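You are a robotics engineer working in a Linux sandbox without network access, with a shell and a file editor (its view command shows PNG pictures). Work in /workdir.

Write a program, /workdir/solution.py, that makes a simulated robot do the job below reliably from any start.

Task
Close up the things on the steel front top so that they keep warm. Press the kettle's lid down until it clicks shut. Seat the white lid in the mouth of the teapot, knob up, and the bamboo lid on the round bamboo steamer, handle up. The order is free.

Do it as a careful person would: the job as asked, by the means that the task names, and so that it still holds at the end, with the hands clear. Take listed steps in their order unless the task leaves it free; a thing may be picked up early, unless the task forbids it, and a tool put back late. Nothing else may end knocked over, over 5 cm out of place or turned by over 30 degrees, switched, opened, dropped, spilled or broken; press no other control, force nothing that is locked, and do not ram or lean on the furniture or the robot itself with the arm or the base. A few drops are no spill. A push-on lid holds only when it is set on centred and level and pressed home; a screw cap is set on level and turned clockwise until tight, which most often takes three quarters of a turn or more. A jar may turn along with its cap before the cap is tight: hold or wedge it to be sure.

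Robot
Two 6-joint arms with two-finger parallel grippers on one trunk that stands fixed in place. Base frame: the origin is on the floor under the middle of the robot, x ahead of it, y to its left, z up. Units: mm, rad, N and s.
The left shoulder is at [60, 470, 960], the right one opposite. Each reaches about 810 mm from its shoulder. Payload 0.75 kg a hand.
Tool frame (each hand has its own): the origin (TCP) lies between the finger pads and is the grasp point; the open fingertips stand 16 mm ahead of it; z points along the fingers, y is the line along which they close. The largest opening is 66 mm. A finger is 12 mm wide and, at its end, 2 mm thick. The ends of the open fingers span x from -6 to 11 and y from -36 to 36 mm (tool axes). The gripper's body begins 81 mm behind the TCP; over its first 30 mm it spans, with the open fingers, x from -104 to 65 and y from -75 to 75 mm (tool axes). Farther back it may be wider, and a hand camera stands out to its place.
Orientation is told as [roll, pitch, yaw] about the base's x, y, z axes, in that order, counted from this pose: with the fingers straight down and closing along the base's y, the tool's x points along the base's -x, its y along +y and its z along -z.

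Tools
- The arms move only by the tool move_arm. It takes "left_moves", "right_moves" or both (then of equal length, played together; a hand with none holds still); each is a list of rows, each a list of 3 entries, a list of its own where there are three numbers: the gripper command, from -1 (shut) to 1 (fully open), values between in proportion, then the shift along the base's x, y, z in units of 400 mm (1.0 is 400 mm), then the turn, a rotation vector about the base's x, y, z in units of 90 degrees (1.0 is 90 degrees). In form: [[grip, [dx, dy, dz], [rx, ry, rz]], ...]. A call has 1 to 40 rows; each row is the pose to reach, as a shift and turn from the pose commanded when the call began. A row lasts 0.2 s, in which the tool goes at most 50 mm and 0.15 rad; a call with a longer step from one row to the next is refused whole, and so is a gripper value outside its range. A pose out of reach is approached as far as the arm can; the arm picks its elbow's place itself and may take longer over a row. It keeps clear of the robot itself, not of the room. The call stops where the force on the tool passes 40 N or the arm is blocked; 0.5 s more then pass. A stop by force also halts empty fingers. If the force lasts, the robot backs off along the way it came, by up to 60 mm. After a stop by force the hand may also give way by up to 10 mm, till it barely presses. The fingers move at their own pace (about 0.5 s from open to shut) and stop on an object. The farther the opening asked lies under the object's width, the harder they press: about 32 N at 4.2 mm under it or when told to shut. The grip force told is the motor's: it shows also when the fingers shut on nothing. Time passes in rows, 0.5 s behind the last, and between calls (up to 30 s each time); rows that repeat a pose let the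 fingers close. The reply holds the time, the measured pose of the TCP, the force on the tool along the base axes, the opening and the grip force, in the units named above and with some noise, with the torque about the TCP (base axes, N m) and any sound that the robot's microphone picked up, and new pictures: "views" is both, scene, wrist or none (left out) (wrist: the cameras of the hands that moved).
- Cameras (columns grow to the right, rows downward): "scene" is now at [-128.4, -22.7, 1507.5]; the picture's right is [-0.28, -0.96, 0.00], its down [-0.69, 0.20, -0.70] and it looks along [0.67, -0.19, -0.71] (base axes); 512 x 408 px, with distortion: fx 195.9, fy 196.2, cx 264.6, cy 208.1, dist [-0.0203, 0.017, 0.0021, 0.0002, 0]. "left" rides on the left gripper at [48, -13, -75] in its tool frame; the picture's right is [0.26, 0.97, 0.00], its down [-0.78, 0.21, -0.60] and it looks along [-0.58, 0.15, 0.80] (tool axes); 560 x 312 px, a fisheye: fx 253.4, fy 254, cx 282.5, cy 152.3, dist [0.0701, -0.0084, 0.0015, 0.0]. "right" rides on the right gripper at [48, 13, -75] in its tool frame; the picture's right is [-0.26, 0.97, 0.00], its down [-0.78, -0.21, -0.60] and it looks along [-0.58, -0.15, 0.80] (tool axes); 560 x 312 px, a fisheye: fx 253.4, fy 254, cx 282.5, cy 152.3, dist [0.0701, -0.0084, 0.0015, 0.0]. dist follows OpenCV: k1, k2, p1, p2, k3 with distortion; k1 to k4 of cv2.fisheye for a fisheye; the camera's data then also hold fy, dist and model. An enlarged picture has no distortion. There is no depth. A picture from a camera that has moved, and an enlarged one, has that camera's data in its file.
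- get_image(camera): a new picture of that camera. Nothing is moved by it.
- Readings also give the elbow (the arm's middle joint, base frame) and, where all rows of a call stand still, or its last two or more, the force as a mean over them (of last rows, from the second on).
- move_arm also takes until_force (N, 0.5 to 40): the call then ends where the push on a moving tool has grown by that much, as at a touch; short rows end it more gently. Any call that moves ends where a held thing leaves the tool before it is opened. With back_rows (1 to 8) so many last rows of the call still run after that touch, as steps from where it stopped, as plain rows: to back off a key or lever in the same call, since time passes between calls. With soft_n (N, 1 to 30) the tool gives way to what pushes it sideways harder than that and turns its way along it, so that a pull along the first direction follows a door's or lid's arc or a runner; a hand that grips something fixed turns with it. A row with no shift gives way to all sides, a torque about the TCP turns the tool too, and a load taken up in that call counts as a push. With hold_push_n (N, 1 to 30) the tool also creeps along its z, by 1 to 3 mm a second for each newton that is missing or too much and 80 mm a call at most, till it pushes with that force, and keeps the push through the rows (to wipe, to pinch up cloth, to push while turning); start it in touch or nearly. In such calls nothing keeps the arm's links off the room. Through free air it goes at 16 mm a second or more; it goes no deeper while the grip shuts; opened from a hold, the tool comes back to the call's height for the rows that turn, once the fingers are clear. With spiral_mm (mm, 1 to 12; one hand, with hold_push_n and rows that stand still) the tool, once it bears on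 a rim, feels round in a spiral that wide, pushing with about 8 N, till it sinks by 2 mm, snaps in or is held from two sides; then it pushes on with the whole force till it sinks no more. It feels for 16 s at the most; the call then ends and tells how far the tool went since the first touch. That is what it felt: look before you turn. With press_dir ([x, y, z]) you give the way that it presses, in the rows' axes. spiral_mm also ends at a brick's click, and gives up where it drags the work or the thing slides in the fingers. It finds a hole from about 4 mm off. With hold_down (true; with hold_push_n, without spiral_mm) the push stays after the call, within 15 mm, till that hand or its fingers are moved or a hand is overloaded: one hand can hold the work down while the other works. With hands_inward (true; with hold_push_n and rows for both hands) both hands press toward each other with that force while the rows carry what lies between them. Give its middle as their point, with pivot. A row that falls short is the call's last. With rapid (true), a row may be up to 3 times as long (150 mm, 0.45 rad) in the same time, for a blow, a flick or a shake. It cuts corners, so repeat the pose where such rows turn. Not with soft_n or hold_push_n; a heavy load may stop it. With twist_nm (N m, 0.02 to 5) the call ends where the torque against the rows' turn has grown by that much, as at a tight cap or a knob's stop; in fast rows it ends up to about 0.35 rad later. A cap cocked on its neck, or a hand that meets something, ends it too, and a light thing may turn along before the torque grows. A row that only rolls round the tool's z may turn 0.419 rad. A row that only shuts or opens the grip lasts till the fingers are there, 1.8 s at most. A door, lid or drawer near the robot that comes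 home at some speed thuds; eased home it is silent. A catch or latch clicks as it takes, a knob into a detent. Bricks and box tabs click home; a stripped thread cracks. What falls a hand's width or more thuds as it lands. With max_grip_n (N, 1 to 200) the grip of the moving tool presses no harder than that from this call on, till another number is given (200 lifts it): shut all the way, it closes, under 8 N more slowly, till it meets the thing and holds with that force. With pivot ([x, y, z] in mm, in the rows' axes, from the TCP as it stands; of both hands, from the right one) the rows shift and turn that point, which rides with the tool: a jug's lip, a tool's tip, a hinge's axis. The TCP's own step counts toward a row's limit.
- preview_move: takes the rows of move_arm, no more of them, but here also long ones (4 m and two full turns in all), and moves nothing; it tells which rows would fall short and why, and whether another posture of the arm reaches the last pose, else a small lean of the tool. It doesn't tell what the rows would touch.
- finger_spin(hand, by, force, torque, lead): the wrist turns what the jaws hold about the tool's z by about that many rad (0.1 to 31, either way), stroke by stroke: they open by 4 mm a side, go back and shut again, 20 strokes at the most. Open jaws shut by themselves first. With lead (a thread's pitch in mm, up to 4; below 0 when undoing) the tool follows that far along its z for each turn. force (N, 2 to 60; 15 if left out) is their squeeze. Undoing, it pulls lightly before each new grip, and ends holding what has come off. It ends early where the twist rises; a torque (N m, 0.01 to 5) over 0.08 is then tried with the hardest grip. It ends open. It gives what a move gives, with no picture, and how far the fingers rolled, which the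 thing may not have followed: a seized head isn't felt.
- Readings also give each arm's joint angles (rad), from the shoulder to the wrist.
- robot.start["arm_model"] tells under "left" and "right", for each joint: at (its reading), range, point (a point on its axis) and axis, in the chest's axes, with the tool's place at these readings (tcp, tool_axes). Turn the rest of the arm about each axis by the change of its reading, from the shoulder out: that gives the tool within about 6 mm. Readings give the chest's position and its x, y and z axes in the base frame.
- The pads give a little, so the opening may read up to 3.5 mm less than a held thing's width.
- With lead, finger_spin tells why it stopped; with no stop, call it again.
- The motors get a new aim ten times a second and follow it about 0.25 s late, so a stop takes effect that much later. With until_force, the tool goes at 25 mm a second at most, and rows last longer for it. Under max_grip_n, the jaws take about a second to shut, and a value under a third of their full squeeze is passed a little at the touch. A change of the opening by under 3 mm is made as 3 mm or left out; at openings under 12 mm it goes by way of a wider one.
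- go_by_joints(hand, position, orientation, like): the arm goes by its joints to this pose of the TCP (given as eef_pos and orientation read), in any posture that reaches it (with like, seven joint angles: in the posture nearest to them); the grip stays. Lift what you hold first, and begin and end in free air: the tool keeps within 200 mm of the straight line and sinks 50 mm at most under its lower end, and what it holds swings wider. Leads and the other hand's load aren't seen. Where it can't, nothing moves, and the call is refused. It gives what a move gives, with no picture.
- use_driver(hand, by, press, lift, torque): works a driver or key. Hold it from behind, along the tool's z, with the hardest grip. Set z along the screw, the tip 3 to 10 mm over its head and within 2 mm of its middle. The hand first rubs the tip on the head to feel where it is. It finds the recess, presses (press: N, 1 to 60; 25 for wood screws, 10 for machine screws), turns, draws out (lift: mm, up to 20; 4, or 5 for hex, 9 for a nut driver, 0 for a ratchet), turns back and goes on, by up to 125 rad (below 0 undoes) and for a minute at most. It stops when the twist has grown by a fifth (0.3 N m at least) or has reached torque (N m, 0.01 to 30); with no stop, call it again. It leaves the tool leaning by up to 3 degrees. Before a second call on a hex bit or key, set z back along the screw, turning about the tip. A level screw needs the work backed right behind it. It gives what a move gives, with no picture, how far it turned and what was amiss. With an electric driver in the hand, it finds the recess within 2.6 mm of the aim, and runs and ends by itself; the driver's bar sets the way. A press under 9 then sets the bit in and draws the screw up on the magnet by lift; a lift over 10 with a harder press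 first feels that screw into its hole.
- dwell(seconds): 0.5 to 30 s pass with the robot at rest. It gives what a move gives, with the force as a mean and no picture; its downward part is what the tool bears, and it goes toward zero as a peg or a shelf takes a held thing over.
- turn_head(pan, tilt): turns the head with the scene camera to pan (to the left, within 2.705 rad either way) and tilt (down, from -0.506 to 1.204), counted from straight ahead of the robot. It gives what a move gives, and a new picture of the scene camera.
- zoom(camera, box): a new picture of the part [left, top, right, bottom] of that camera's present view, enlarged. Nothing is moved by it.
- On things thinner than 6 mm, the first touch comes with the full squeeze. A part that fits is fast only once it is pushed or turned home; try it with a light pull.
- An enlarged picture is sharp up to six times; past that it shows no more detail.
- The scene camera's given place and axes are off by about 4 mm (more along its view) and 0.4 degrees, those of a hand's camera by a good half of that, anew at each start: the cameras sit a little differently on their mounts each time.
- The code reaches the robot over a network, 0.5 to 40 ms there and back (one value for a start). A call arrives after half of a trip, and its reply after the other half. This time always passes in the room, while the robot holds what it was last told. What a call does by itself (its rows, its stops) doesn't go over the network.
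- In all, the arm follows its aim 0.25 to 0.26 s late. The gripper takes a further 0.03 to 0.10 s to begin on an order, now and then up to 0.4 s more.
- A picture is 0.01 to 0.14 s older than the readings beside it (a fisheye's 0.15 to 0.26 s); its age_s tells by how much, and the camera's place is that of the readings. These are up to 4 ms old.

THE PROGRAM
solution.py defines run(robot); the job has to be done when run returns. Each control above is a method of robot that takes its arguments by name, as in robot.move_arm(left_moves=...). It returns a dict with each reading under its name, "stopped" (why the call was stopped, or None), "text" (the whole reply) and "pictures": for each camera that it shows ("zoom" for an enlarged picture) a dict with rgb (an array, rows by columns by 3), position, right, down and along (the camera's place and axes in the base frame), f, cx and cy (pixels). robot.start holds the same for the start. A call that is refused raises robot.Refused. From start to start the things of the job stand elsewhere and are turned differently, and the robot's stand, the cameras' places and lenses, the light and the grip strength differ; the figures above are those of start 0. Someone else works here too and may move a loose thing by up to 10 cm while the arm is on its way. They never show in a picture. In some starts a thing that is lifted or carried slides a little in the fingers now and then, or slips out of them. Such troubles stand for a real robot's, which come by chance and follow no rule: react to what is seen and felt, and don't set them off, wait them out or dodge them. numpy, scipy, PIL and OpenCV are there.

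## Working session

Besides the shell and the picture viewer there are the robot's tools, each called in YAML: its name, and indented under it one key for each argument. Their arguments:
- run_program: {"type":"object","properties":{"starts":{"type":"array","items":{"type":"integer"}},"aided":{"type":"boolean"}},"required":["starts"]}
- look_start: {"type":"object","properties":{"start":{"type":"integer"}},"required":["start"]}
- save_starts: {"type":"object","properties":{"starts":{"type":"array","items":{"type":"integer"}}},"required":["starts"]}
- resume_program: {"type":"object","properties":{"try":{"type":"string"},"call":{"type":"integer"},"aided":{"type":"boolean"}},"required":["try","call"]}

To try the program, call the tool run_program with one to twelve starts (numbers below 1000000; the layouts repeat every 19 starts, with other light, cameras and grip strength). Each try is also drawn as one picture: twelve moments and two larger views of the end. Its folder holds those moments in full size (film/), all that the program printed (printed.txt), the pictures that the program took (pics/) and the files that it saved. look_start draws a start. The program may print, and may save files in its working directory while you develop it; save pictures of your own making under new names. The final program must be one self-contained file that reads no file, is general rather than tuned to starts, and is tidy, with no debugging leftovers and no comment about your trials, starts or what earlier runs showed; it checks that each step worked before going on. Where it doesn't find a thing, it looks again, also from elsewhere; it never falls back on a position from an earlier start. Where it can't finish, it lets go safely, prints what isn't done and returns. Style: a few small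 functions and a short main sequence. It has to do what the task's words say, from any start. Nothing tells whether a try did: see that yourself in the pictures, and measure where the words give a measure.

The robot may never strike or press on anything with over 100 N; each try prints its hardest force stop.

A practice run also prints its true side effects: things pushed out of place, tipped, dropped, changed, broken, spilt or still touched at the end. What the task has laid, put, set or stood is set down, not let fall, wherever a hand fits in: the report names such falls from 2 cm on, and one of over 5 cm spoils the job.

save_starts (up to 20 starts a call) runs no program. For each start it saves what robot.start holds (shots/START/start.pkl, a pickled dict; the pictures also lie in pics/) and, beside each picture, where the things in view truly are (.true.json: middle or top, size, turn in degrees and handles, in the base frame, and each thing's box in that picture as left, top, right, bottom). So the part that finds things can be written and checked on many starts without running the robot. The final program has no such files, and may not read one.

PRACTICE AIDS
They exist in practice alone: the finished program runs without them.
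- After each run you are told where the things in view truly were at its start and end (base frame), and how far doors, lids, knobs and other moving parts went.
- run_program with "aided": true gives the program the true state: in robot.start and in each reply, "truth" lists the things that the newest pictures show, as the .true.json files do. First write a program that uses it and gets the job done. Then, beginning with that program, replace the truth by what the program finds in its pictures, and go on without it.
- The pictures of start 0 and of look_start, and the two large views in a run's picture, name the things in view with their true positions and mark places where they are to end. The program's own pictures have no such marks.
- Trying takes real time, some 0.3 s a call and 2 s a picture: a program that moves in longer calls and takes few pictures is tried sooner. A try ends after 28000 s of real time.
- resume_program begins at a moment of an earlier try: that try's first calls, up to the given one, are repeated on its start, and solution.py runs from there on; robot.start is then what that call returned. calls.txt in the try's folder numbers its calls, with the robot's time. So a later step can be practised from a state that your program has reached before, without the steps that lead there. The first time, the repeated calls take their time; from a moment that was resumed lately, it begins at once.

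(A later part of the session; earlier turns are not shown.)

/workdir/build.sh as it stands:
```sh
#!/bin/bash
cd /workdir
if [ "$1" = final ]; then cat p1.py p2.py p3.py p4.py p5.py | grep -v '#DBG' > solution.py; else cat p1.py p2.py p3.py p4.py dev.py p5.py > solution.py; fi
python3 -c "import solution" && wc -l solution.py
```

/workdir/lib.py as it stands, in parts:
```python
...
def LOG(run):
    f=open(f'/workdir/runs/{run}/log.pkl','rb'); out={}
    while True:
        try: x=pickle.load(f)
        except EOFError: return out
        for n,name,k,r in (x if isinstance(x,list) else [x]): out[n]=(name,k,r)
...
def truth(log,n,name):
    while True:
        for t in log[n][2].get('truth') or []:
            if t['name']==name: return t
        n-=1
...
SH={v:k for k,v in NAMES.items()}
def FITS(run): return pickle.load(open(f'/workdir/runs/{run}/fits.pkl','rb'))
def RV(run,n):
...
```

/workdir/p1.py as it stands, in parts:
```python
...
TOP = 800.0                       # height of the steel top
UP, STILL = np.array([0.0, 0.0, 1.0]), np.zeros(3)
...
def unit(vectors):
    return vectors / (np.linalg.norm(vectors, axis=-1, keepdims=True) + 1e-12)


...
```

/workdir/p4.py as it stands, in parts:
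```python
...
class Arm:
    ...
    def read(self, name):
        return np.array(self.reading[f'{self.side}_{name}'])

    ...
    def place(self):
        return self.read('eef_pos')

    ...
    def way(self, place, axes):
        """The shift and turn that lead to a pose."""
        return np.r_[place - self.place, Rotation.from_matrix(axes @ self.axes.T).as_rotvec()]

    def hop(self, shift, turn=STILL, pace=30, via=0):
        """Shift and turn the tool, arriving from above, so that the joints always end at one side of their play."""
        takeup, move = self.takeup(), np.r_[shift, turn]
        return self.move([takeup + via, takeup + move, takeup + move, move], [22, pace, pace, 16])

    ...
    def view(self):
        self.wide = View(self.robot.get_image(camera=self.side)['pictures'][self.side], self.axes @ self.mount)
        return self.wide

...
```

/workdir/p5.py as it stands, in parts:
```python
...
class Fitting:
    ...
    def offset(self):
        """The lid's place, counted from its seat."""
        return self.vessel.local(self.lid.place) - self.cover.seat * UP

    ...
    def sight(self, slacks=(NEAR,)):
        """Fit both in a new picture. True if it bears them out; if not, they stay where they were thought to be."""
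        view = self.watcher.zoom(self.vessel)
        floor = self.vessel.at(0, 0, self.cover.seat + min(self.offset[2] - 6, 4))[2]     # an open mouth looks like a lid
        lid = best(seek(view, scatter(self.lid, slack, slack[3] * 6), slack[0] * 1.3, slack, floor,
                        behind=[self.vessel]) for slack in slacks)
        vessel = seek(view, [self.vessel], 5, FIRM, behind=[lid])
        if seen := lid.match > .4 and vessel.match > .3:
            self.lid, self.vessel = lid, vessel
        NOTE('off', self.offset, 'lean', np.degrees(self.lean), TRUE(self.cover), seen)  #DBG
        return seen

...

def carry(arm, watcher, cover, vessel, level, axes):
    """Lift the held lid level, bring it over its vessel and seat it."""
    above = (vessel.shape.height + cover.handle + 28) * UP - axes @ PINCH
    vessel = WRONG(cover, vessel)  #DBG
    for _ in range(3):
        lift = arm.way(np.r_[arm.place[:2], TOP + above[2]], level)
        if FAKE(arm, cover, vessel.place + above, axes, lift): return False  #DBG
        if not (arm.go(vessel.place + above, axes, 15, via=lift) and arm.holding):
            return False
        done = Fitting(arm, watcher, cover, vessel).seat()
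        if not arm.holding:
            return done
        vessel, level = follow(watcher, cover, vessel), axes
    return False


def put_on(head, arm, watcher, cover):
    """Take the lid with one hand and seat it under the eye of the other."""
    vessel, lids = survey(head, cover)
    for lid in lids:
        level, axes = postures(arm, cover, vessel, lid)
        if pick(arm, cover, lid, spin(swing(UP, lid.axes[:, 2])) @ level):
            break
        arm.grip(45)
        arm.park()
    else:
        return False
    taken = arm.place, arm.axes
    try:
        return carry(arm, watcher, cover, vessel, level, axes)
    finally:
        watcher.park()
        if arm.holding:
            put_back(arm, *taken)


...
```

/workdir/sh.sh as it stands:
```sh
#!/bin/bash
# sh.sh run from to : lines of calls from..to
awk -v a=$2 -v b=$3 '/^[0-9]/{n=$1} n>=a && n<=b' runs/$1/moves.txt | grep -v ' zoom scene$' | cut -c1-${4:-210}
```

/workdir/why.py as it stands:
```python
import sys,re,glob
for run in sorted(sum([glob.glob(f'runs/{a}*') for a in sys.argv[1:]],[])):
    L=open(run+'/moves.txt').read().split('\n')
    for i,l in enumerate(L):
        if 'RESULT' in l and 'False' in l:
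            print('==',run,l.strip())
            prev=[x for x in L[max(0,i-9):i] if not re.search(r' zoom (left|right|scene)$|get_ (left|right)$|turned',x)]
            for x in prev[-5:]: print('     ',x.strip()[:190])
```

run_program:
  starts: [108,111,19,20,21,22,23,24,25,26,27,28]
  aided: true

```text
start 108: the program ran to its end; ended at 249 s after 86 calls; force stops 0; side effects: none; picture: runs/019_start108/film.png
truly, at the start (base frame, mm): kettle lid middle [511.0, 307.0, 1056.0], turned to 81.8 degrees (shut 0.0, open 82.0); teapot lid middle [420.0, 200.0, 820.0], turned -90.0 degrees; teapot middle [540.0, 144.0, 859.0], turned -90.0 degrees; steamer lid middle [452.0, -380.0, 826.0], turned 22.0 degrees; bamboo steamer middle [427.0, -112.0, 836.0], turned -174.0 degrees
truly, at the end (base frame, mm): kettle lid middle [511.0, 357.0, 999.0], turned to -0.0 degrees (shut 0.0, open 82.0); teapot lid middle [539.0, 137.0, 929.0], turned -90.0 degrees; teapot middle [540.0, 143.0, 859.0], turned -90.0 degrees; steamer lid middle [428.0, -111.0, 889.0], turned 45.0 degrees; bamboo steamer middle [427.0, -112.0, 836.0], turned -174.0 degrees; kettle middle [510.0, 329.0, 898.0], turned -90.0 degrees; kettle switch middle [414.0, 305.0, 822.0], turned to 0.0 degrees (shut 0.0, open 14.0)
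truly, parts that move: kettle lid turns from 0 (shut) to 82 (open) degrees: 81.8 at the start, -0 to 81.8 on the way, -0 at the end; kettle switch turns from 0 (shut) to 14 (open) degrees: 0 at the start, 0 to 0 on the way, 0 at the end
True
False
True
True

start 111: the program ran to its end; ended at 293 s after 101 calls; force stops 0; side effects: none; picture: runs/019_start111/film.png
truly, at the start (base frame, mm): kettle lid middle [511.0, 257.0, 1056.0], turned to 81.8 degrees (shut 0.0, open 82.0); teapot lid middle [400.0, 98.0, 820.0], turned -175.0 degrees; teapot middle [540.0, 94.0, 859.0], turned -90.0 degrees; steamer lid middle [497.0, -445.0, 826.0], turned 2.0 degrees; bamboo steamer middle [460.0, -140.0, 836.0], turned -90.0 degrees; kettle switch middle [413.0, 255.0, 822.0], turned to 0.0 degrees (shut 0.0, open 14.0); kettle middle [510.0, 279.0, 898.0], turned -90.0 degrees
truly, at the end (base frame, mm): kettle lid middle [511.0, 307.0, 999.0], turned to -0.0 degrees (shut 0.0, open 82.0); teapot lid middle [539.0, 88.0, 929.0], turned -179.0 degrees; teapot middle [541.0, 93.0, 859.0], turned -90.0 degrees; steamer lid middle [465.0, -144.0, 889.0], turned 39.0 degrees; bamboo steamer middle [463.0, -141.0, 836.0], turned -90.0 degrees; kettle middle [510.0, 279.0, 898.0], turned -90.0 degrees; kettle switch middle [414.0, 255.0, 822.0], turned to 0.0 degrees (shut 0.0, open 14.0)
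truly, parts that move: kettle lid turns from 0 (shut) to 82 (open) degrees: 81.8 at the start, -0 to 81.8 on the way, -0 at the end; kettle switch turns from 0 (shut) to 14 (open) degrees: 0 at the start, 0 to 0 on the way, 0 at the end
True
False
False
True
True

start 19: the program ran to its end; ended at 209 s after 71 calls; force stops 0; side effects: none; picture: runs/019_start19/film.png
truly, at the start (base frame, mm): kettle lid middle [461.0, 207.0, 1056.0], turned to 81.8 degrees (shut 0.0, open 82.0); teapot lid middle [334.0, -1.0, 820.0], turned -20.0 degrees; teapot middle [490.0, 44.0, 859.0], turned -90.0 degrees; steamer lid middle [393.0, -451.0, 826.0], turned 147.0 degrees; bamboo steamer middle [410.0, -190.0, 836.0], turned -90.0 degrees
truly, at the end (base frame, mm): kettle lid middle [461.0, 257.0, 999.0], turned to -0.0 degrees (shut 0.0, open 82.0); teapot lid middle [491.0, 37.0, 929.0], turned -21.0 degrees; teapot middle [490.0, 43.0, 859.0], turned -89.0 degrees; steamer lid middle [413.0, -187.0, 889.0], turned -142.0 degrees; bamboo steamer middle [411.0, -189.0, 836.0], turned -90.0 degrees; kettle middle [460.0, 229.0, 898.0], turned -90.0 degrees
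truly, parts that move: kettle lid turns from 0 (shut) to 82 (open) degrees: 81.8 at the start, -0 to 81.8 on the way, -0 at the end; kettle switch turns from 0 (shut) to 14 (open) degrees: 0 at the start, 0 to 0 on the way, 0 at the end
True
True
True

start 20: the program ran to its end; ended at 214 s after 73 calls; force stops 0; side effects: none; picture: runs/019_start20/film.png
truly, at the start (base frame, mm): kettle lid middle [561.0, 257.0, 1056.0], turned to 81.8 degrees (shut 0.0, open 82.0); teapot lid middle [445.0, 73.0, 820.0], turned -53.0 degrees; teapot middle [590.0, 94.0, 859.0], turned -90.0 degrees; steamer lid middle [500.0, -401.0, 826.0], turned -141.0 degrees; bamboo steamer middle [510.0, -140.0, 836.0], turned -90.0 degrees
truly, at the end (base frame, mm): kettle lid middle [561.0, 307.0, 999.0], turned to -0.0 degrees (shut 0.0, open 82.0); teapot lid middle [593.0, 89.0, 929.0], turned -56.0 degrees; teapot middle [590.0, 93.0, 859.0], turned -90.0 degrees; steamer lid middle [510.0, -134.0, 889.0], turned -140.0 degrees; bamboo steamer middle [510.0, -138.0, 836.0], turned -90.0 degrees
truly, parts that move: kettle lid turns from 0 (shut) to 82 (open) degrees: 81.8 at the start, -0 to 81.8 on the way, -0 at the end; kettle switch turns from 0 (shut) to 14 (open) degrees: 0 at the start, 0 to 0 on the way, 0 at the end
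True
True
True

start 21: the program ran to its end; ended at 243 s after 81 calls; force stops 0; side effects: none; picture: runs/019_start21/film.png
truly, at the start (base frame, mm): kettle lid middle [511.0, 257.0, 1056.0], turned to 81.8 degrees (shut 0.0, open 82.0); teapot lid middle [420.0, 150.0, 820.0], turned -90.0 degrees; teapot middle [540.0, 94.0, 859.0], turned -90.0 degrees; steamer lid middle [427.0, -399.0, 826.0], turned 85.0 degrees; bamboo steamer middle [460.0, -140.0, 836.0], turned -90.0 degrees; kettle switch middle [413.0, 255.0, 822.0], turned to 0.0 degrees (shut 0.0, open 14.0); kettle middle [510.0, 279.0, 898.0], turned -90.0 degrees
truly, at the end (base frame, mm): kettle lid middle [511.0, 307.0, 999.0], turned to -0.0 degrees (shut 0.0, open 82.0); teapot lid middle [578.0, 18.0, 929.0], turned -89.0 degrees; teapot middle [577.0, 22.0, 859.0], turned -90.0 degrees; steamer lid middle [464.0, -143.0, 889.0], turned 37.0 degrees; bamboo steamer middle [462.0, -141.0, 836.0], turned -90.0 degrees; kettle middle [510.0, 279.0, 898.0], turned -90.0 degrees; kettle switch middle [414.0, 255.0, 822.0], turned to 0.0 degrees (shut 0.0, open 14.0)
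truly, parts that move: kettle lid turns from 0 (shut) to 82 (open) degrees: 81.8 at the start, -0 to 81.8 on the way, -0 at the end; kettle switch turns from 0 (shut) to 14 (open) degrees: 0 at the start, 0 to 0 on the way, 0 at the end
True
True
True

start 22: the program ran to its end; ended at 226 s after 74 calls; force stops 0; side effects: none; picture: runs/019_start22/film.png
truly, at the start (base frame, mm): kettle lid middle [561.0, 257.0, 1056.0], turned to 81.8 degrees (shut 0.0, open 82.0); teapot lid middle [437.0, 65.0, 820.0], turned -113.0 degrees; teapot middle [590.0, 94.0, 859.0], turned -90.0 degrees; steamer lid middle [541.0, -428.0, 826.0], turned 166.0 degrees; bamboo steamer middle [509.0, -163.0, 836.0], turned 0.0 degrees
truly, at the end (base frame, mm): kettle lid middle [561.0, 307.0, 999.0], turned to -0.0 degrees (shut 0.0, open 82.0); teapot lid middle [590.0, 87.0, 929.0], turned -115.0 degrees; teapot middle [590.0, 94.0, 859.0], turned -90.0 degrees; steamer lid middle [511.0, -159.0, 889.0], turned -143.0 degrees; bamboo steamer middle [510.0, -163.0, 836.0], turned 0.0 degrees
truly, parts that move: kettle lid turns from 0 (shut) to 82 (open) degrees: 81.8 at the start, -0 to 81.8 on the way, -0 at the end; kettle switch turns from 0 (shut) to 14 (open) degrees: 0 at the start, 0 to 0 on the way, 0 at the end
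True
True
True

start 23: the program ran to its end; ended at 246 s after 87 calls; force stops 0; side effects: none; picture: runs/019_start23/film.png
truly, at the start (base frame, mm): kettle lid middle [511.0, 257.0, 1056.0], turned to 81.8 degrees (shut 0.0, open 82.0); teapot lid middle [404.0, 66.0, 820.0], turned 77.0 degrees; teapot middle [540.0, 94.0, 859.0], turned -90.0 degrees; steamer lid middle [422.0, -459.0, 826.0], turned -179.0 degrees; bamboo steamer middle [529.0, -188.0, 836.0], turned -9.0 degrees
truly, at the end (base frame, mm): kettle lid middle [511.0, 307.0, 999.0], turned to -0.0 degrees (shut 0.0, open 82.0); teapot lid middle [541.0, 87.0, 929.0], turned 78.0 degrees; teapot middle [540.0, 93.0, 859.0], turned -90.0 degrees; steamer lid middle [532.0, -190.0, 889.0], turned -152.0 degrees; bamboo steamer middle [530.0, -188.0, 836.0], turned -9.0 degrees; kettle middle [510.0, 279.0, 898.0], turned -90.0 degrees; kettle switch middle [414.0, 255.0, 822.0], turned to 0.0 degrees (shut 0.0, open 14.0)
truly, parts that move: kettle lid turns from 0 (shut) to 82 (open) degrees: 81.8 at the start, -0 to 81.8 on the way, -0 at the end; kettle switch turns from 0 (shut) to 14 (open) degrees: 0 at the start, 0 to 0 on the way, 0 at the end
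True
True
True

start 24: the program ran to its end; ended at 237 s after 79 calls; force stops 0; side effects: none; picture: runs/019_start24/film.png
truly, at the start (base frame, mm): kettle lid middle [511.0, 207.0, 1056.0], turned to 81.8 degrees (shut 0.0, open 82.0); teapot lid middle [389.0, -9.0, 820.0], turned 99.0 degrees; teapot middle [540.0, 44.0, 859.0], turned -90.0 degrees; steamer lid middle [459.0, -414.0, 826.0], turned 6.0 degrees; bamboo steamer middle [460.0, -190.0, 836.0], turned -90.0 degrees
truly, at the end (base frame, mm): kettle lid middle [511.0, 257.0, 999.0], turned to -0.0 degrees (shut 0.0, open 82.0); teapot lid middle [543.0, 38.0, 929.0], turned 98.0 degrees; teapot middle [541.0, 42.0, 859.0], turned -89.0 degrees; steamer lid middle [462.0, -187.0, 889.0], turned 36.0 degrees; bamboo steamer middle [461.0, -190.0, 836.0], turned -90.0 degrees
truly, parts that move: kettle lid turns from 0 (shut) to 82 (open) degrees: 81.8 at the start, -0 to 81.8 on the way, -0 at the end; kettle switch turns from 0 (shut) to 14 (open) degrees: 0 at the start, 0 to 0 on the way, 0 at the end
True
True
True

start 25: the program ran to its end; ended at 215 s after 71 calls; force stops 0; side effects: none; picture: runs/019_start25/film.png
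truly, at the start (base frame, mm): kettle lid middle [561.0, 307.0, 1056.0], turned to 81.8 degrees (shut 0.0, open 82.0); teapot lid middle [452.0, 95.0, 820.0], turned -177.0 degrees; teapot middle [590.0, 144.0, 859.0], turned -90.0 degrees; steamer lid middle [495.0, -344.0, 826.0], turned 19.0 degrees; bamboo steamer middle [510.0, -90.0, 836.0], turned -90.0 degrees
truly, at the end (base frame, mm): kettle lid middle [561.0, 357.0, 999.0], turned to -0.0 degrees (shut 0.0, open 82.0); teapot lid middle [593.0, 140.0, 929.0], turned -179.0 degrees; teapot middle [590.0, 143.0, 859.0], turned -90.0 degrees; steamer lid middle [509.0, -84.0, 889.0], turned 41.0 degrees; bamboo steamer middle [510.0, -88.0, 836.0], turned -90.0 degrees; kettle switch middle [464.0, 305.0, 822.0], turned to 0.0 degrees (shut 0.0, open 14.0); kettle middle [560.0, 329.0, 898.0], turned -90.0 degrees
truly, parts that move: kettle lid turns from 0 (shut) to 82 (open) degrees: 81.8 at the start, -0 to 81.8 on the way, -0 at the end; kettle switch turns from 0 (shut) to 14 (open) degrees: 0 at the start, 0 to 0 on the way, 0 at the end
True
True
True

start 26: the program ran to its end; ended at 307 s after 109 calls; force stops 0; side effects: none; picture: runs/019_start26/film.png
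truly, at the start (base frame, mm): kettle lid middle [511.0, 257.0, 1056.0], turned to 81.8 degrees (shut 0.0, open 82.0); teapot lid middle [412.0, 66.0, 820.0], turned 179.0 degrees; teapot middle [540.0, 94.0, 859.0], turned -90.0 degrees; steamer lid middle [475.0, -449.0, 826.0], turned -159.0 degrees; bamboo steamer middle [460.0, -140.0, 836.0], turned -90.0 degrees
truly, at the end (base frame, mm): kettle lid middle [511.0, 307.0, 999.0], turned to -0.0 degrees (shut 0.0, open 82.0); teapot lid middle [540.0, 89.0, 929.0], turned 179.0 degrees; teapot middle [540.0, 93.0, 859.0], turned -90.0 degrees; steamer lid middle [462.0, -138.0, 889.0], turned -145.0 degrees; bamboo steamer middle [461.0, -139.0, 836.0], turned -90.0 degrees; kettle middle [510.0, 279.0, 898.0], turned -90.0 degrees; kettle switch middle [414.0, 255.0, 822.0], turned to 0.0 degrees (shut 0.0, open 14.0)
truly, parts that move: kettle lid turns from 0 (shut) to 82 (open) degrees: 81.8 at the start, -0 to 81.8 on the way, -0 at the end; kettle switch turns from 0 (shut) to 14 (open) degrees: 0 at the start, 0 to 0 on the way, 0 at the end
True
True
False
False
True

start 27: the program ran to its end; ended at 265 s after 93 calls; force stops 0; side effects: none; picture: runs/019_start27/film.png
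truly, at the start (base frame, mm): kettle lid middle [461.0, 307.0, 1056.0], turned to 81.8 degrees (shut 0.0, open 82.0); teapot lid middle [331.0, 98.0, 820.0], turned 79.0 degrees; teapot middle [490.0, 144.0, 859.0], turned -90.0 degrees; steamer lid middle [416.0, -394.0, 826.0], turned 52.0 degrees; bamboo steamer middle [410.0, -90.0, 836.0], turned -90.0 degrees; kettle middle [460.0, 329.0, 898.0], turned -90.0 degrees; kettle switch middle [363.0, 305.0, 822.0], turned to 0.0 degrees (shut 0.0, open 14.0)
truly, at the end (base frame, mm): kettle lid middle [461.0, 357.0, 999.0], turned to -0.0 degrees (shut 0.0, open 82.0); teapot lid middle [493.0, 140.0, 929.0], turned 80.0 degrees; teapot middle [490.0, 143.0, 859.0], turned -90.0 degrees; steamer lid middle [416.0, -92.0, 889.0], turned 43.0 degrees; bamboo steamer middle [413.0, -92.0, 836.0], turned -90.0 degrees; kettle middle [460.0, 329.0, 898.0], turned -90.0 degrees; kettle switch middle [364.0, 305.0, 822.0], turned to 0.0 degrees (shut 0.0, open 14.0)
truly, parts that move: kettle lid turns from 0 (shut) to 82 (open) degrees: 81.8 at the start, -0 to 81.8 on the way, -0 at the end; kettle switch turns from 0 (shut) to 14 (open) degrees: 0 at the start, 0 to 0 on the way, 0 at the end
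True
True
True

start 28: the program ran to its end; ended at 210 s after 72 calls; force stops 0; side effects: none; picture: runs/019_start28/film.png
truly, at the start (base frame, mm): kettle lid middle [461.0, 307.0, 1056.0], turned to 81.8 degrees (shut 0.0, open 82.0); teapot lid middle [337.0, 148.0, 820.0], turned 121.0 degrees; teapot middle [490.0, 144.0, 859.0], turned -90.0 degrees; steamer lid middle [437.0, -321.0, 826.0], turned 83.0 degrees; bamboo steamer middle [410.0, -90.0, 836.0], turned -90.0 degrees; kettle switch middle [363.0, 305.0, 822.0], turned to 0.0 degrees (shut 0.0, open 14.0); kettle middle [460.0, 329.0, 898.0], turned -90.0 degrees
truly, at the end (base frame, mm): kettle lid middle [461.0, 357.0, 999.0], turned to -0.0 degrees (shut 0.0, open 82.0); teapot lid middle [496.0, 138.0, 929.0], turned 118.0 degrees; teapot middle [495.0, 143.0, 859.0], turned -87.0 degrees; steamer lid middle [408.0, -86.0, 889.0], turned 50.0 degrees; bamboo steamer middle [410.0, -89.0, 836.0], turned -90.0 degrees; kettle middle [460.0, 329.0, 898.0], turned -90.0 degrees; kettle switch middle [364.0, 305.0, 822.0], turned to 0.0 degrees (shut 0.0, open 14.0)
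truly, parts that move: kettle lid turns from 0 (shut) to 82 (open) degrees: 81.8 at the start, -0 to 81.8 on the way, -0 at the end; kettle switch turns from 0 (shut) to 14 (open) degrees: 0 at the start, 0 to 0 on the way, 0 at the end
True
True
True
```

```bash
cd /workdir && python3 why.py 019; grep -H "# off.*False" runs/019*/moves.txt | cut -c1-170; echo; ./sh.sh 019_start28 24 45 190 | grep -v "teapot \[.*lean"
```

```text
== runs/019_start108 # RESULT False
      16 move [teapot lid [393, 137, 820]/0] L n17 d[ 2.9 -0.5 -158.1] -> [342.6 234.9 881.6] [ 1 -45 -16] F[-5 9 4] w65.9
      # c017 teapot lid [433.4 233.5 823.5] lean [-2.1 -2.5] m0.18 off guess [10.1 22.6 23.5]
      18 move L n4 d[0. 0. 0.] -> [343. 233.4 882.3] [ 1 -45 -16] F[-4 4 5] w44.9
      19 move L n17 d[ 0. 0. 227.7] -> [ 347.4 227.8 1102.6] [ 2 -44 -16] F[ 8 -8 2] w44.9
      20 move L n20 d[-57.4 292.2 47.4] -> [ 287.9 524.3 1156.2] [ -1 -10 1] F[9 5 9] w44.9
== runs/019_start111 # RESULT False
      # miss [ 0.4 -0.6  0.9]
      22 move L n6 d[ -0.1 -0.1 -10.1] -> [386.3 98.5 841.4] [ 0 -45 -15] F[ 0 -2 5] w44.8
      # miss [ 0.8  0.2 -1.2]
      23 move [teapot lid [400, 99, 820]/0] L n4 d[0. 0. 0.] -> [385.8 99.1 840.3] [ 0 -45 -15] F[-1 4 4] w18.2
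      24 move [teapot lid [404, 98, 820]/0] L n22 d[138.4 -5.1 150.1] -> [396.2 91.4 950. ] [ -1 -46 -13] F[ 2 -1 1] w0.0 ['stopped in row 7 (left hand): the held thing left the tool; the commande
== runs/019_start111 # RESULT False
      # miss [ 0.6  0.4 -0.9]
      37 move L n6 d[ -0.2 -0.1 -11.9] -> [390.3 97.3 841.5] [ 1 -45 -16] F[-1 -2 5] w44.8
      # miss [ 1.2  0.6 -1.2]
      38 move [teapot lid [404, 97, 820]/0] L n4 d[0. 0. 0.] -> [389.6 97.4 841.1] [ 1 -45 -17] F[-1 4 5] w18.6
      39 move [teapot lid [410, 75, 820]/0] L n22 d[134.6 -3.4 149.3] -> [ 402.9 84.3 1004.7] [ -3 -47 -11] F[0 1 0] w0.0 ['stopped in row 9 (left hand): the held thing left the tool; the commande
== runs/019_start26 # RESULT False
      # miss [-1.3  1.8 -0.3]
      57 move R n6 d[ 0.5 -0.4 -11.1] -> [ 473.9 -451.6 859.5] [ -1 -21 25] F[2 1 7] w45.1
      # miss [-1.4  1.9 -1.7]
      58 move [steamer lid [476, -452, 826]/0] R n4 d[0. 0. 0.] -> [ 473.7 -451.9 859.3] [ -1 -20 24] F[-2 1 6] w7.0
      59 move [steamer lid [471, -451, 826]/0] R n25 d[ 0.2 311.7 97.5] -> [ 478.3 -454. 925.5] [ 0 -21 24] F[-5 0 -2] w0.0 ['stopped in row 5 (right hand): the held thing left the tool; the comma
== runs/019_start26 # RESULT False
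      68 move [steamer lid [466, -375, 826]/0] R n12 d[ 27. 14.8 -46.5] -> [ 464.8 -456.1 886.9] [ 0 -21 20] F[ 3 -1 7] w45.1
      # c069 steamer lid [ 478.5 -467.4  802.6] lean [-2.6  2.3] m0.21 off guess [  6.6 -11.1   2.6]
      70 move R n4 d[0. 0. 0.] -> [ 464.4 -456. 886.5] [ 0 -21 20] F[ 2 -1 6] w45.1
      71 move R n17 d[-44.4 0. 223.5] -> [ 423.9 -457.9 1102.6] [ 1 -19 20] F[14 -1 8] w45.1
      72 move R n15 d[-133.9 -62.1 47.4] -> [ 284.5 -519.9 1160.9] [ -1 -12 0] F[ 0 -2 9] w45.1
runs/019_start111/moves.txt:   # off [-0.9 -0.3 -0. ] lean [-0.1 -0.4  0. ] TRUE [ 0. -1.  0.] tilt 0 False
runs/019_start21/moves.txt:   # off [12.4 26.   9.9] lean [-0.1  2.3  0. ] TRUE [-24.  79.  25.] tilt 2 False

24 get_ left
   # c024 teapot lid [381.7 130.1 798.1] lean [1.1 0.8] m0.82 off guess [-0.1  0.   0.2]
   # miss [0.2 0.3 0.1]
25 move L n6 d[ -0.2 -0.1 -10.9] -> [379.8 130.4 842.6] [ 0 -45 -15] F[-1 -2 6] w44.9
   # miss [ 0.2  0.8 -1.1]
26 move [teapot lid [381, 119, 820]/0] L n4 d[0. 0. 0.] -> [379.6 130.7 842.2] [ 0 -45 -16] F[-1 1 4] w18.3
27 move [teapot lid [495, 137, 966]/1] [teapot [495, 143, 859]/0] L n21 d[112.6 14.1 148.2] -> [491. 144.9 988.5] [ 0 -45 -15] F[ 1 -3 5] w18.3
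28 move [teapot lid [495, 137, 964]/1] R n28 d[ 87.7 538.2 -126.8] -> [ 372.3 17.5 1018.9] [ 0 -42 55] F[-10 -15 -3] w66.1
29 get_ right
30 zoom right
31 zoom [teapot lid [495, 137, 963]/1] right
   # c031 teapot lid [497.5 123.9 935.2] lean [ 4.  -1.4] m0.61 off guess [11.5 -4.9  5.3]
   # c031 teapot lid [498.3 124.5 934.9] lean [ 4.  -1.7] m0.62 off guess [12.3 -4.3  5. ]
   # off [-0.6 -2.4 34.7] lean [ 0.9  0.6 -0. ] TRUE [ 0. -2. 34.] tilt 1 True
32 move [teapot lid [494, 141, 948]/1] L n14 d[ -0.4 2.7 -17.2] -> [490.2 149.3 970.2] [ 0 -44 -15] F[-2 3 2] w18.3
33 zoom right
   # c033 teapot lid [497.2 128.7 919.7] lean [ 3.8 -1.2] m0.64 off guess [-0.3 -0.2  3.2]
   # off [-0.8  1.3 19.6] lean [ 0.4  0.3 -0. ] TRUE [-1.  2. 19.] tilt 1 True
34 move [teapot lid [496, 139, 929]/1] L n11 d[ -0. -0. -23.6] -> [492. 147.9 951.4] [ 0 -45 -14] F[-1 1 8] w18.3
35 zoom right
   # c035 teapot lid [499.1 128.2 900.1] lean [ 3.4 -1.1] m0.53 off guess [ 0.   0.9 -0.9]
   # off [2.3 0.7 0.3] lean [ 0.1  0.  -0. ] TRUE [1. 0. 0.] tilt 1 True
36 move [teapot lid [497, 137, 929]/0] L n8 d[0. 0. 0.] -> [493.8 146.3 950.8] [ -1 -46 -14] F[ 0 -3 16] w18.3 hold_push_n=12 press_dir=[0, 0, -1]
37 move [teapot lid [496, 138, 929]/0] L n4 d[0. 0. 0.] -> [492.4 146.2 943.1] [ 0 -45 -14] F[-1 -1 8] w40.9
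38 move L n16 d[-17.2 4.6 42.5] -> [474.8 153.4 980.5] [ 0 -45 -15] F[ 2 -2 7] w40.3
39 zoom right
   # c039 teapot lid [498.9 126.7 900.1] lean [ 3.8 -0.5] m0.72 off guess [-0.1 -1.4 -0. ]
   # off [ 1.9 -0.7  0.2] lean [-0.6  0.5  0. ] TRUE [ 1. -1.  0.] tilt 0 True
40 move R n15 d[ 0. 0. 91.1] -> [ 376.3 19.4 1113.9] [ 0 -43 55] F[1 0 4] w66.1
41 move R n30 d[ -86.3 -539.4 36.1] -> [ 291.9 -521.3 1150.9] [ 1 -9 0] F[ 6 -3 8] w66.1
   # RESULT True
42 move L n16 d[-54.8 0. 129.5] -> [ 421.1 150.2 1105.1] [ 1 -44 -15] F[ 5 -5 8] w40.3
43 move L n24 d[-131.1 369.8 44.9] -> [ 291.5 521.3 1152.8] [ -1 -10 0] F[ 9 4 11] w40.3
44 turn pan=-0.1 tilt=0.8
   # c045 bamboo steamer [415.8 -86.7 801. ] lean [-0.3 -0.2] m0.60 off guess [ 0.8 -1.7  1. ]
```

```bash
cd /workdir && ./sh.sh 019_start21 24 46 170; export OMP_NUM_THREADS=1; cat > h5.py <<'E'
from lib import *
import glob,os
# first vessel zoom fit of each watcher session: match vs. consistency with lid truth
for name in ('teapot','bamboo steamer'):
  out=[]
  for run in [r[5:] for r in sorted(glob.glob('runs/01[5689]*')) if os.path.exists(r+'/fits.pkl')]:
    L=LOG(run); F=FITS(run)
    for i,f in enumerate(F):
        n=f[0]
        if f[1]==name and L[n][0]=='zoom' and L[n][1]['camera']!='scene' and L[n-1][0]=='get_image':
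            t=np.array(truth(L,n,name)['centre'])[:2]-[0,4*(name=='teapot')]
            out.append((round(float(f[7]),2),int(np.linalg.norm(f[5][:2]-t)),'F' if 'behind' not in f[8] else '',run[2:].replace('start',''),n))
  out.sort(); print(name); print('  '.join(f'{m}/{e}{k}({r}:{n})' for m,e,k,r,n in out[:40]))
E
python3 h5.py
```

```text
24 move L n6 d[ -0.2 0. -11.2] -> [410.3 154.2 840.7] [ 0 -45 -15] F[ 1 -3 5] w45.0
   # miss [1.3 1.8 0.5]
25 move [teapot lid [420, 149, 820]/0] L n4 d[0. 0. 0.] -> [410.5 155.1 840.3] [ 0 -45 -15] F[ 1 -4 5] w18.6
26 move [teapot lid [553, 97, 956]/2] L n22 d[133.7 -56.7 150.1] -> [546. 100.7 978.9] [ 1 -44 -15] F[ 7 -7 3] w18.6
27 move [teapot lid [552, 97, 954]/2] R n27 d[ 128.8 503.5 -125.5] -> [ 412.2 -17.2 1015.9] [ 0 -42 50] F[-11 -13 -3] w66.0
28 get_ right
   # c028 teapot [583.8  50.3 792.2] lean [ 1.6 -1.1] m0.21 off guess [ 37.3 -47.4  -7.8]
29 zoom right
   # c029 teapot [578.   26.9 806.7] lean [-2.3 -0.1] m0.65 off guess [ -5.8 -23.4  14.6]
30 zoom right
   # c030 teapot lid [592.8  49.6 933.7] lean [4.8 2.7] m0.17 off guess [ 7.3 -3.1  6.1]
   # c030 teapot lid [585.5  52.7 927.6] lean [0. 0.] m0.00 off guess [0. 0. 0.]
   # c030 teapot [577.9  27.4 806.6] lean [-2.4 -0.2] m0.62 off guess [-0.1  0.5 -0.2]
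   # off [12.4 26.   9.9] lean [-0.1  2.3  0. ] TRUE [-24.  79.  25.] tilt 2 False
31 move [teapot lid [552, 97, 953]/2] R n17 d[-96.7 -86.3 78.5] -> [ 321.6 -101.1 1105.9] [ 0 -44 49] F[2 0 7] w66.0
32 get_ right
   # c032 teapot [588.1  41.6 796.5] lean [ 0.3 -0.6] m0.62 off guess [ 41.5 -56.1  -3.5]
33 zoom right
   # c033 teapot [577.7  30.  810.9] lean [-2.4 -0.2] m0.58 off guess [-10.4 -11.7  14.4]
34 move [teapot lid [581, 27, 973]/0] L n15 d[ 29.3 -70.1 11.5] -> [574.3 30.3 996.5] [ 0 -45 -15] F[ 4 -3 6] w18.6
35 move [teapot lid [581, 27, 972]/0] R n15 d[116.5 30.7 -78.8] -> [ 434.7 -72.4 1021.1] [ 0 -43 44] F[-2 -3 3] w66.0
36 get_ right
   # c036 teapot [574.8  24.4 800.1] lean [0.4 1.6] m0.51 off guess [-2.9 -5.6  0.1]
37 zoom [teapot lid [581, 27, 971]/0] right
   # c037 teapot [576.4  25.3 805.4] lean [-2.3  0. ] m0.59 off guess [1.6 0.9 5.3]
38 zoom [teapot lid [581, 27, 970]/1] right
   # c038 teapot lid [573.5  34.  957.9] lean [-1.9  0.1] m0.66 off guess [-0.4 10.   4.7]
   # c038 teapot lid [573.9  34.3 957.8] lean [-2.  0.] m0.66 off guess [-0.  10.3  4.6]
   # c038 teapot [576.4  25.4 805.5] lean [-2.3  0. ] m0.59 off guess [-0.   0.1  0.1]
   # off [ 3.4  8.6 41.9] lean [-0.1  0.5 -0. ] TRUE [ 5.  9. 41.] tilt 1 True
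39 move [teapot lid [578, 20, 945]/1] L n15 d[ -2.4 -8.6 -24.5] -> [570.8 22.8 968.1] [ 0 -45 -15] F[-15 18 -3] w18.6
40 zoom right
   # c040 teapot lid [572.6  26.2 933.1] lean [-1.9 -0. ] m0.66 off guess [ 2.6 -0.3  3.6]
   # c040 teapot [576.6  25.2 805.6] lean [-2.4  0. ] m0.63 off guess [ 0.3 -0.2  0.1]
   # off [ 1.2  1.  17. ] lean [0.1 0.5 0. ] TRUE [ 2.  2. 16.] tilt 1 True
41 move [teapot lid [579, 17, 929]/0] L n11 d[ -0. -0. -21.] -> [571.8 20.7 952. ] [ 0 -45 -15] F[ 4 -4 7] w18.6
42 zoom right
   # c042 teapot lid [574.2  23.6 917.2] lean [-1.8  0.4] m0.47 off guess [ 0.5 -0.5  0.2]
   # c042 teapot [576.5  25.3 805.7] lean [-2.2 -0. ] m0.64 off guess [-0.1  0.1  0.1]
   # off [ 2.  -1.7  1. ] lean [-0.4  0.5 -0. ] TRUE [ 3. -1.  0.] tilt 0 True
43 move [teapot lid [581, 16, 930]/1] [teapot [577, 21, 860]/1] L n8 d[0. 0. 0.] -> [574.1 18.9 951.9] [ 0 -47 -15] F[ 9 -12 16] w18.6 hold_push_n=12 press_dir=[0, 0, -1]
44 move [teapot lid [578, 18, 929]/0] [teapot [577, 22, 859]/0] L n4 d[0. 0. 0.] -> [574.1 19.2 952.2] [ 0 -47 -15] F[ 3 -3 1] w40.5
45 move L n16 d[-17.6 4.9 42.1] -> [553.1 24.4 979.4] [ 0 -45 -15] F[ 2 -2 7] w40.5
46 zoom right
   # c046 teapot lid [573.9  25.3 916.4] lean [-1.9  0.3] m0.64 off guess [-0.2  1.6 -0.8]
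   # c046 teapot [576.7  25.2 805.6] lean [-2.3 -0.1] m0.63 off guess [ 0.2 -0.1 -0.2]
   # off [1.6 0.3 0.4] lean [-0.4  0.4 -0. ] TRUE [1. 0. 0.] tilt 0 True
teapot
0.2/65(6_8:29)  0.2/73(6_9:29)  0.26/37(6_2:27)  0.28/42(6_4:27)  0.35/13F(6_4:30)  0.37/9F(8_111:45)  0.41/8F(8_111:59)  0.41/8F(8_111:75)  0.41/12F(5_12:38)  0.41/13F(6_2:30)  0.44/19F(6_9:32)  0.45/6F(6_8:32)  0.52/3F(9_27:45)  0.58/6(8_111:63)  0.58/12F(9_21:33)  0.59/7(9_21:37)  0.59/12(5_12:28)  0.61/3(9_27:27)  0.61/5(8_111:37)  0.61/5(9_111:57)  0.61/11(6_9:36)  0.62/4(5_16:29)  0.62/5(5_15:36)  0.63/2(5_10:37)  0.63/4(6_8:36)  0.63/5(9_19:27)  0.64/9(8_108:27)  0.64/9(8_108:89)  0.64/11(5_7:28)  0.65/2(5_11:43)  0.65/2(9_20:27)  0.65/6(5_14:38)  0.65/6(8_111:49)  0.65/7(5_18:36)  0.65/7(6_2:34)  0.65/9(9_21:29)  0.66/4(5_6:38)  0.66/8(9_23:27)  0.66/9(9_108:36)  0.67/4(9_22:28)
bamboo steamer
0.15/93(6_2:65)  0.16/105(6_8:69)  0.18/97(6_9:66)  0.21/73(6_4:65)  0.32/8F(5_12:100)  0.37/7F(5_12:143)  0.38/7F(5_12:86)  0.39/7F(5_12:79)  0.48/3(5_12:83)  0.5/3(5_12:76)  0.51/3(5_12:90)  0.51/3(5_12:125)  0.51/3(5_12:147)  0.52/9(8_111:250)  0.58/12(9_27:80)  0.58/12F(6_2:68)  0.59/5(6_9:73)  0.6/2(5_11:72)  0.6/4(9_108:69)  0.6/4(9_28:59)  0.61/5(5_6:67)  0.61/6(9_22:59)  0.61/9(9_111:88)  0.61/14F(6_4:68)  0.61/19(9_26:88)  0.62/7(9_21:66)  0.63/4(9_19:58)  0.63/11F(6_9:69)  0.64/1(9_20:60)  0.64/3(8_108:141)  0.64/4(5_18:70)  0.64/10(9_23:74)  0.64/13F(6_8:72)  0.65/5(5_13:58)  0.65/7(6_2:72)  0.65/12(6_4:72)  0.67/1(5_14:67)  0.67/4(9_25:58)  0.67/12(5_16:60)  0.68/5(5_0:58)
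```

```bash
cd /workdir && export OMP_NUM_THREADS=1 && python3 - <<'E'
def sub(f,a,b):
    s=open(f).read(); assert s.count(a)==1,(f,a,s.count(a)); open(f,'w').write(s.replace(a,b))
sub('p5.py','''min(self.offset[2] - 6, 4))[2]     # an open mouth looks like a lid''','''min(self.offset[2] - 6, 4))[2]     # an open mouth mimics a lid''')
sub('p5.py','''def carry(arm''','''def draw_out(arm, lid, vessel):
    """Draw a held lid away from a vessel that it would graze on its way up."""
    away = (lid.place - vessel.place) * [1, 1, 0]
    lack = vessel.shape.radius + lid.shape.radius + 15 - np.linalg.norm(away)
    if lack > 0 and lid.place[2] < TOP + 10:
        arm.hop(lack * unit(away) + 12 * UP, pace=10)


def carry(arm''')
sub('p5.py','''        lift = arm.way(np.r_[arm.place[:2], TOP + above[2]], level)
''','''        lane = min(arm.place[1], vessel.place[1] + 50)     # clear of the kettle's handle, on the left
        lift = arm.way(np.array([arm.place[0], lane, TOP + above[2]]), level)
''')
sub('p5.py','''        return carry(arm, watcher, cover, vessel, level, axes)
''','''        draw_out(arm, lid, vessel)
        return arm.holding and carry(arm, watcher, cover, vessel, level, axes)
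''')
E
./build.sh; awk 'length>120' p?.py | grep -v DBG
```

```text
745 solution.py
```

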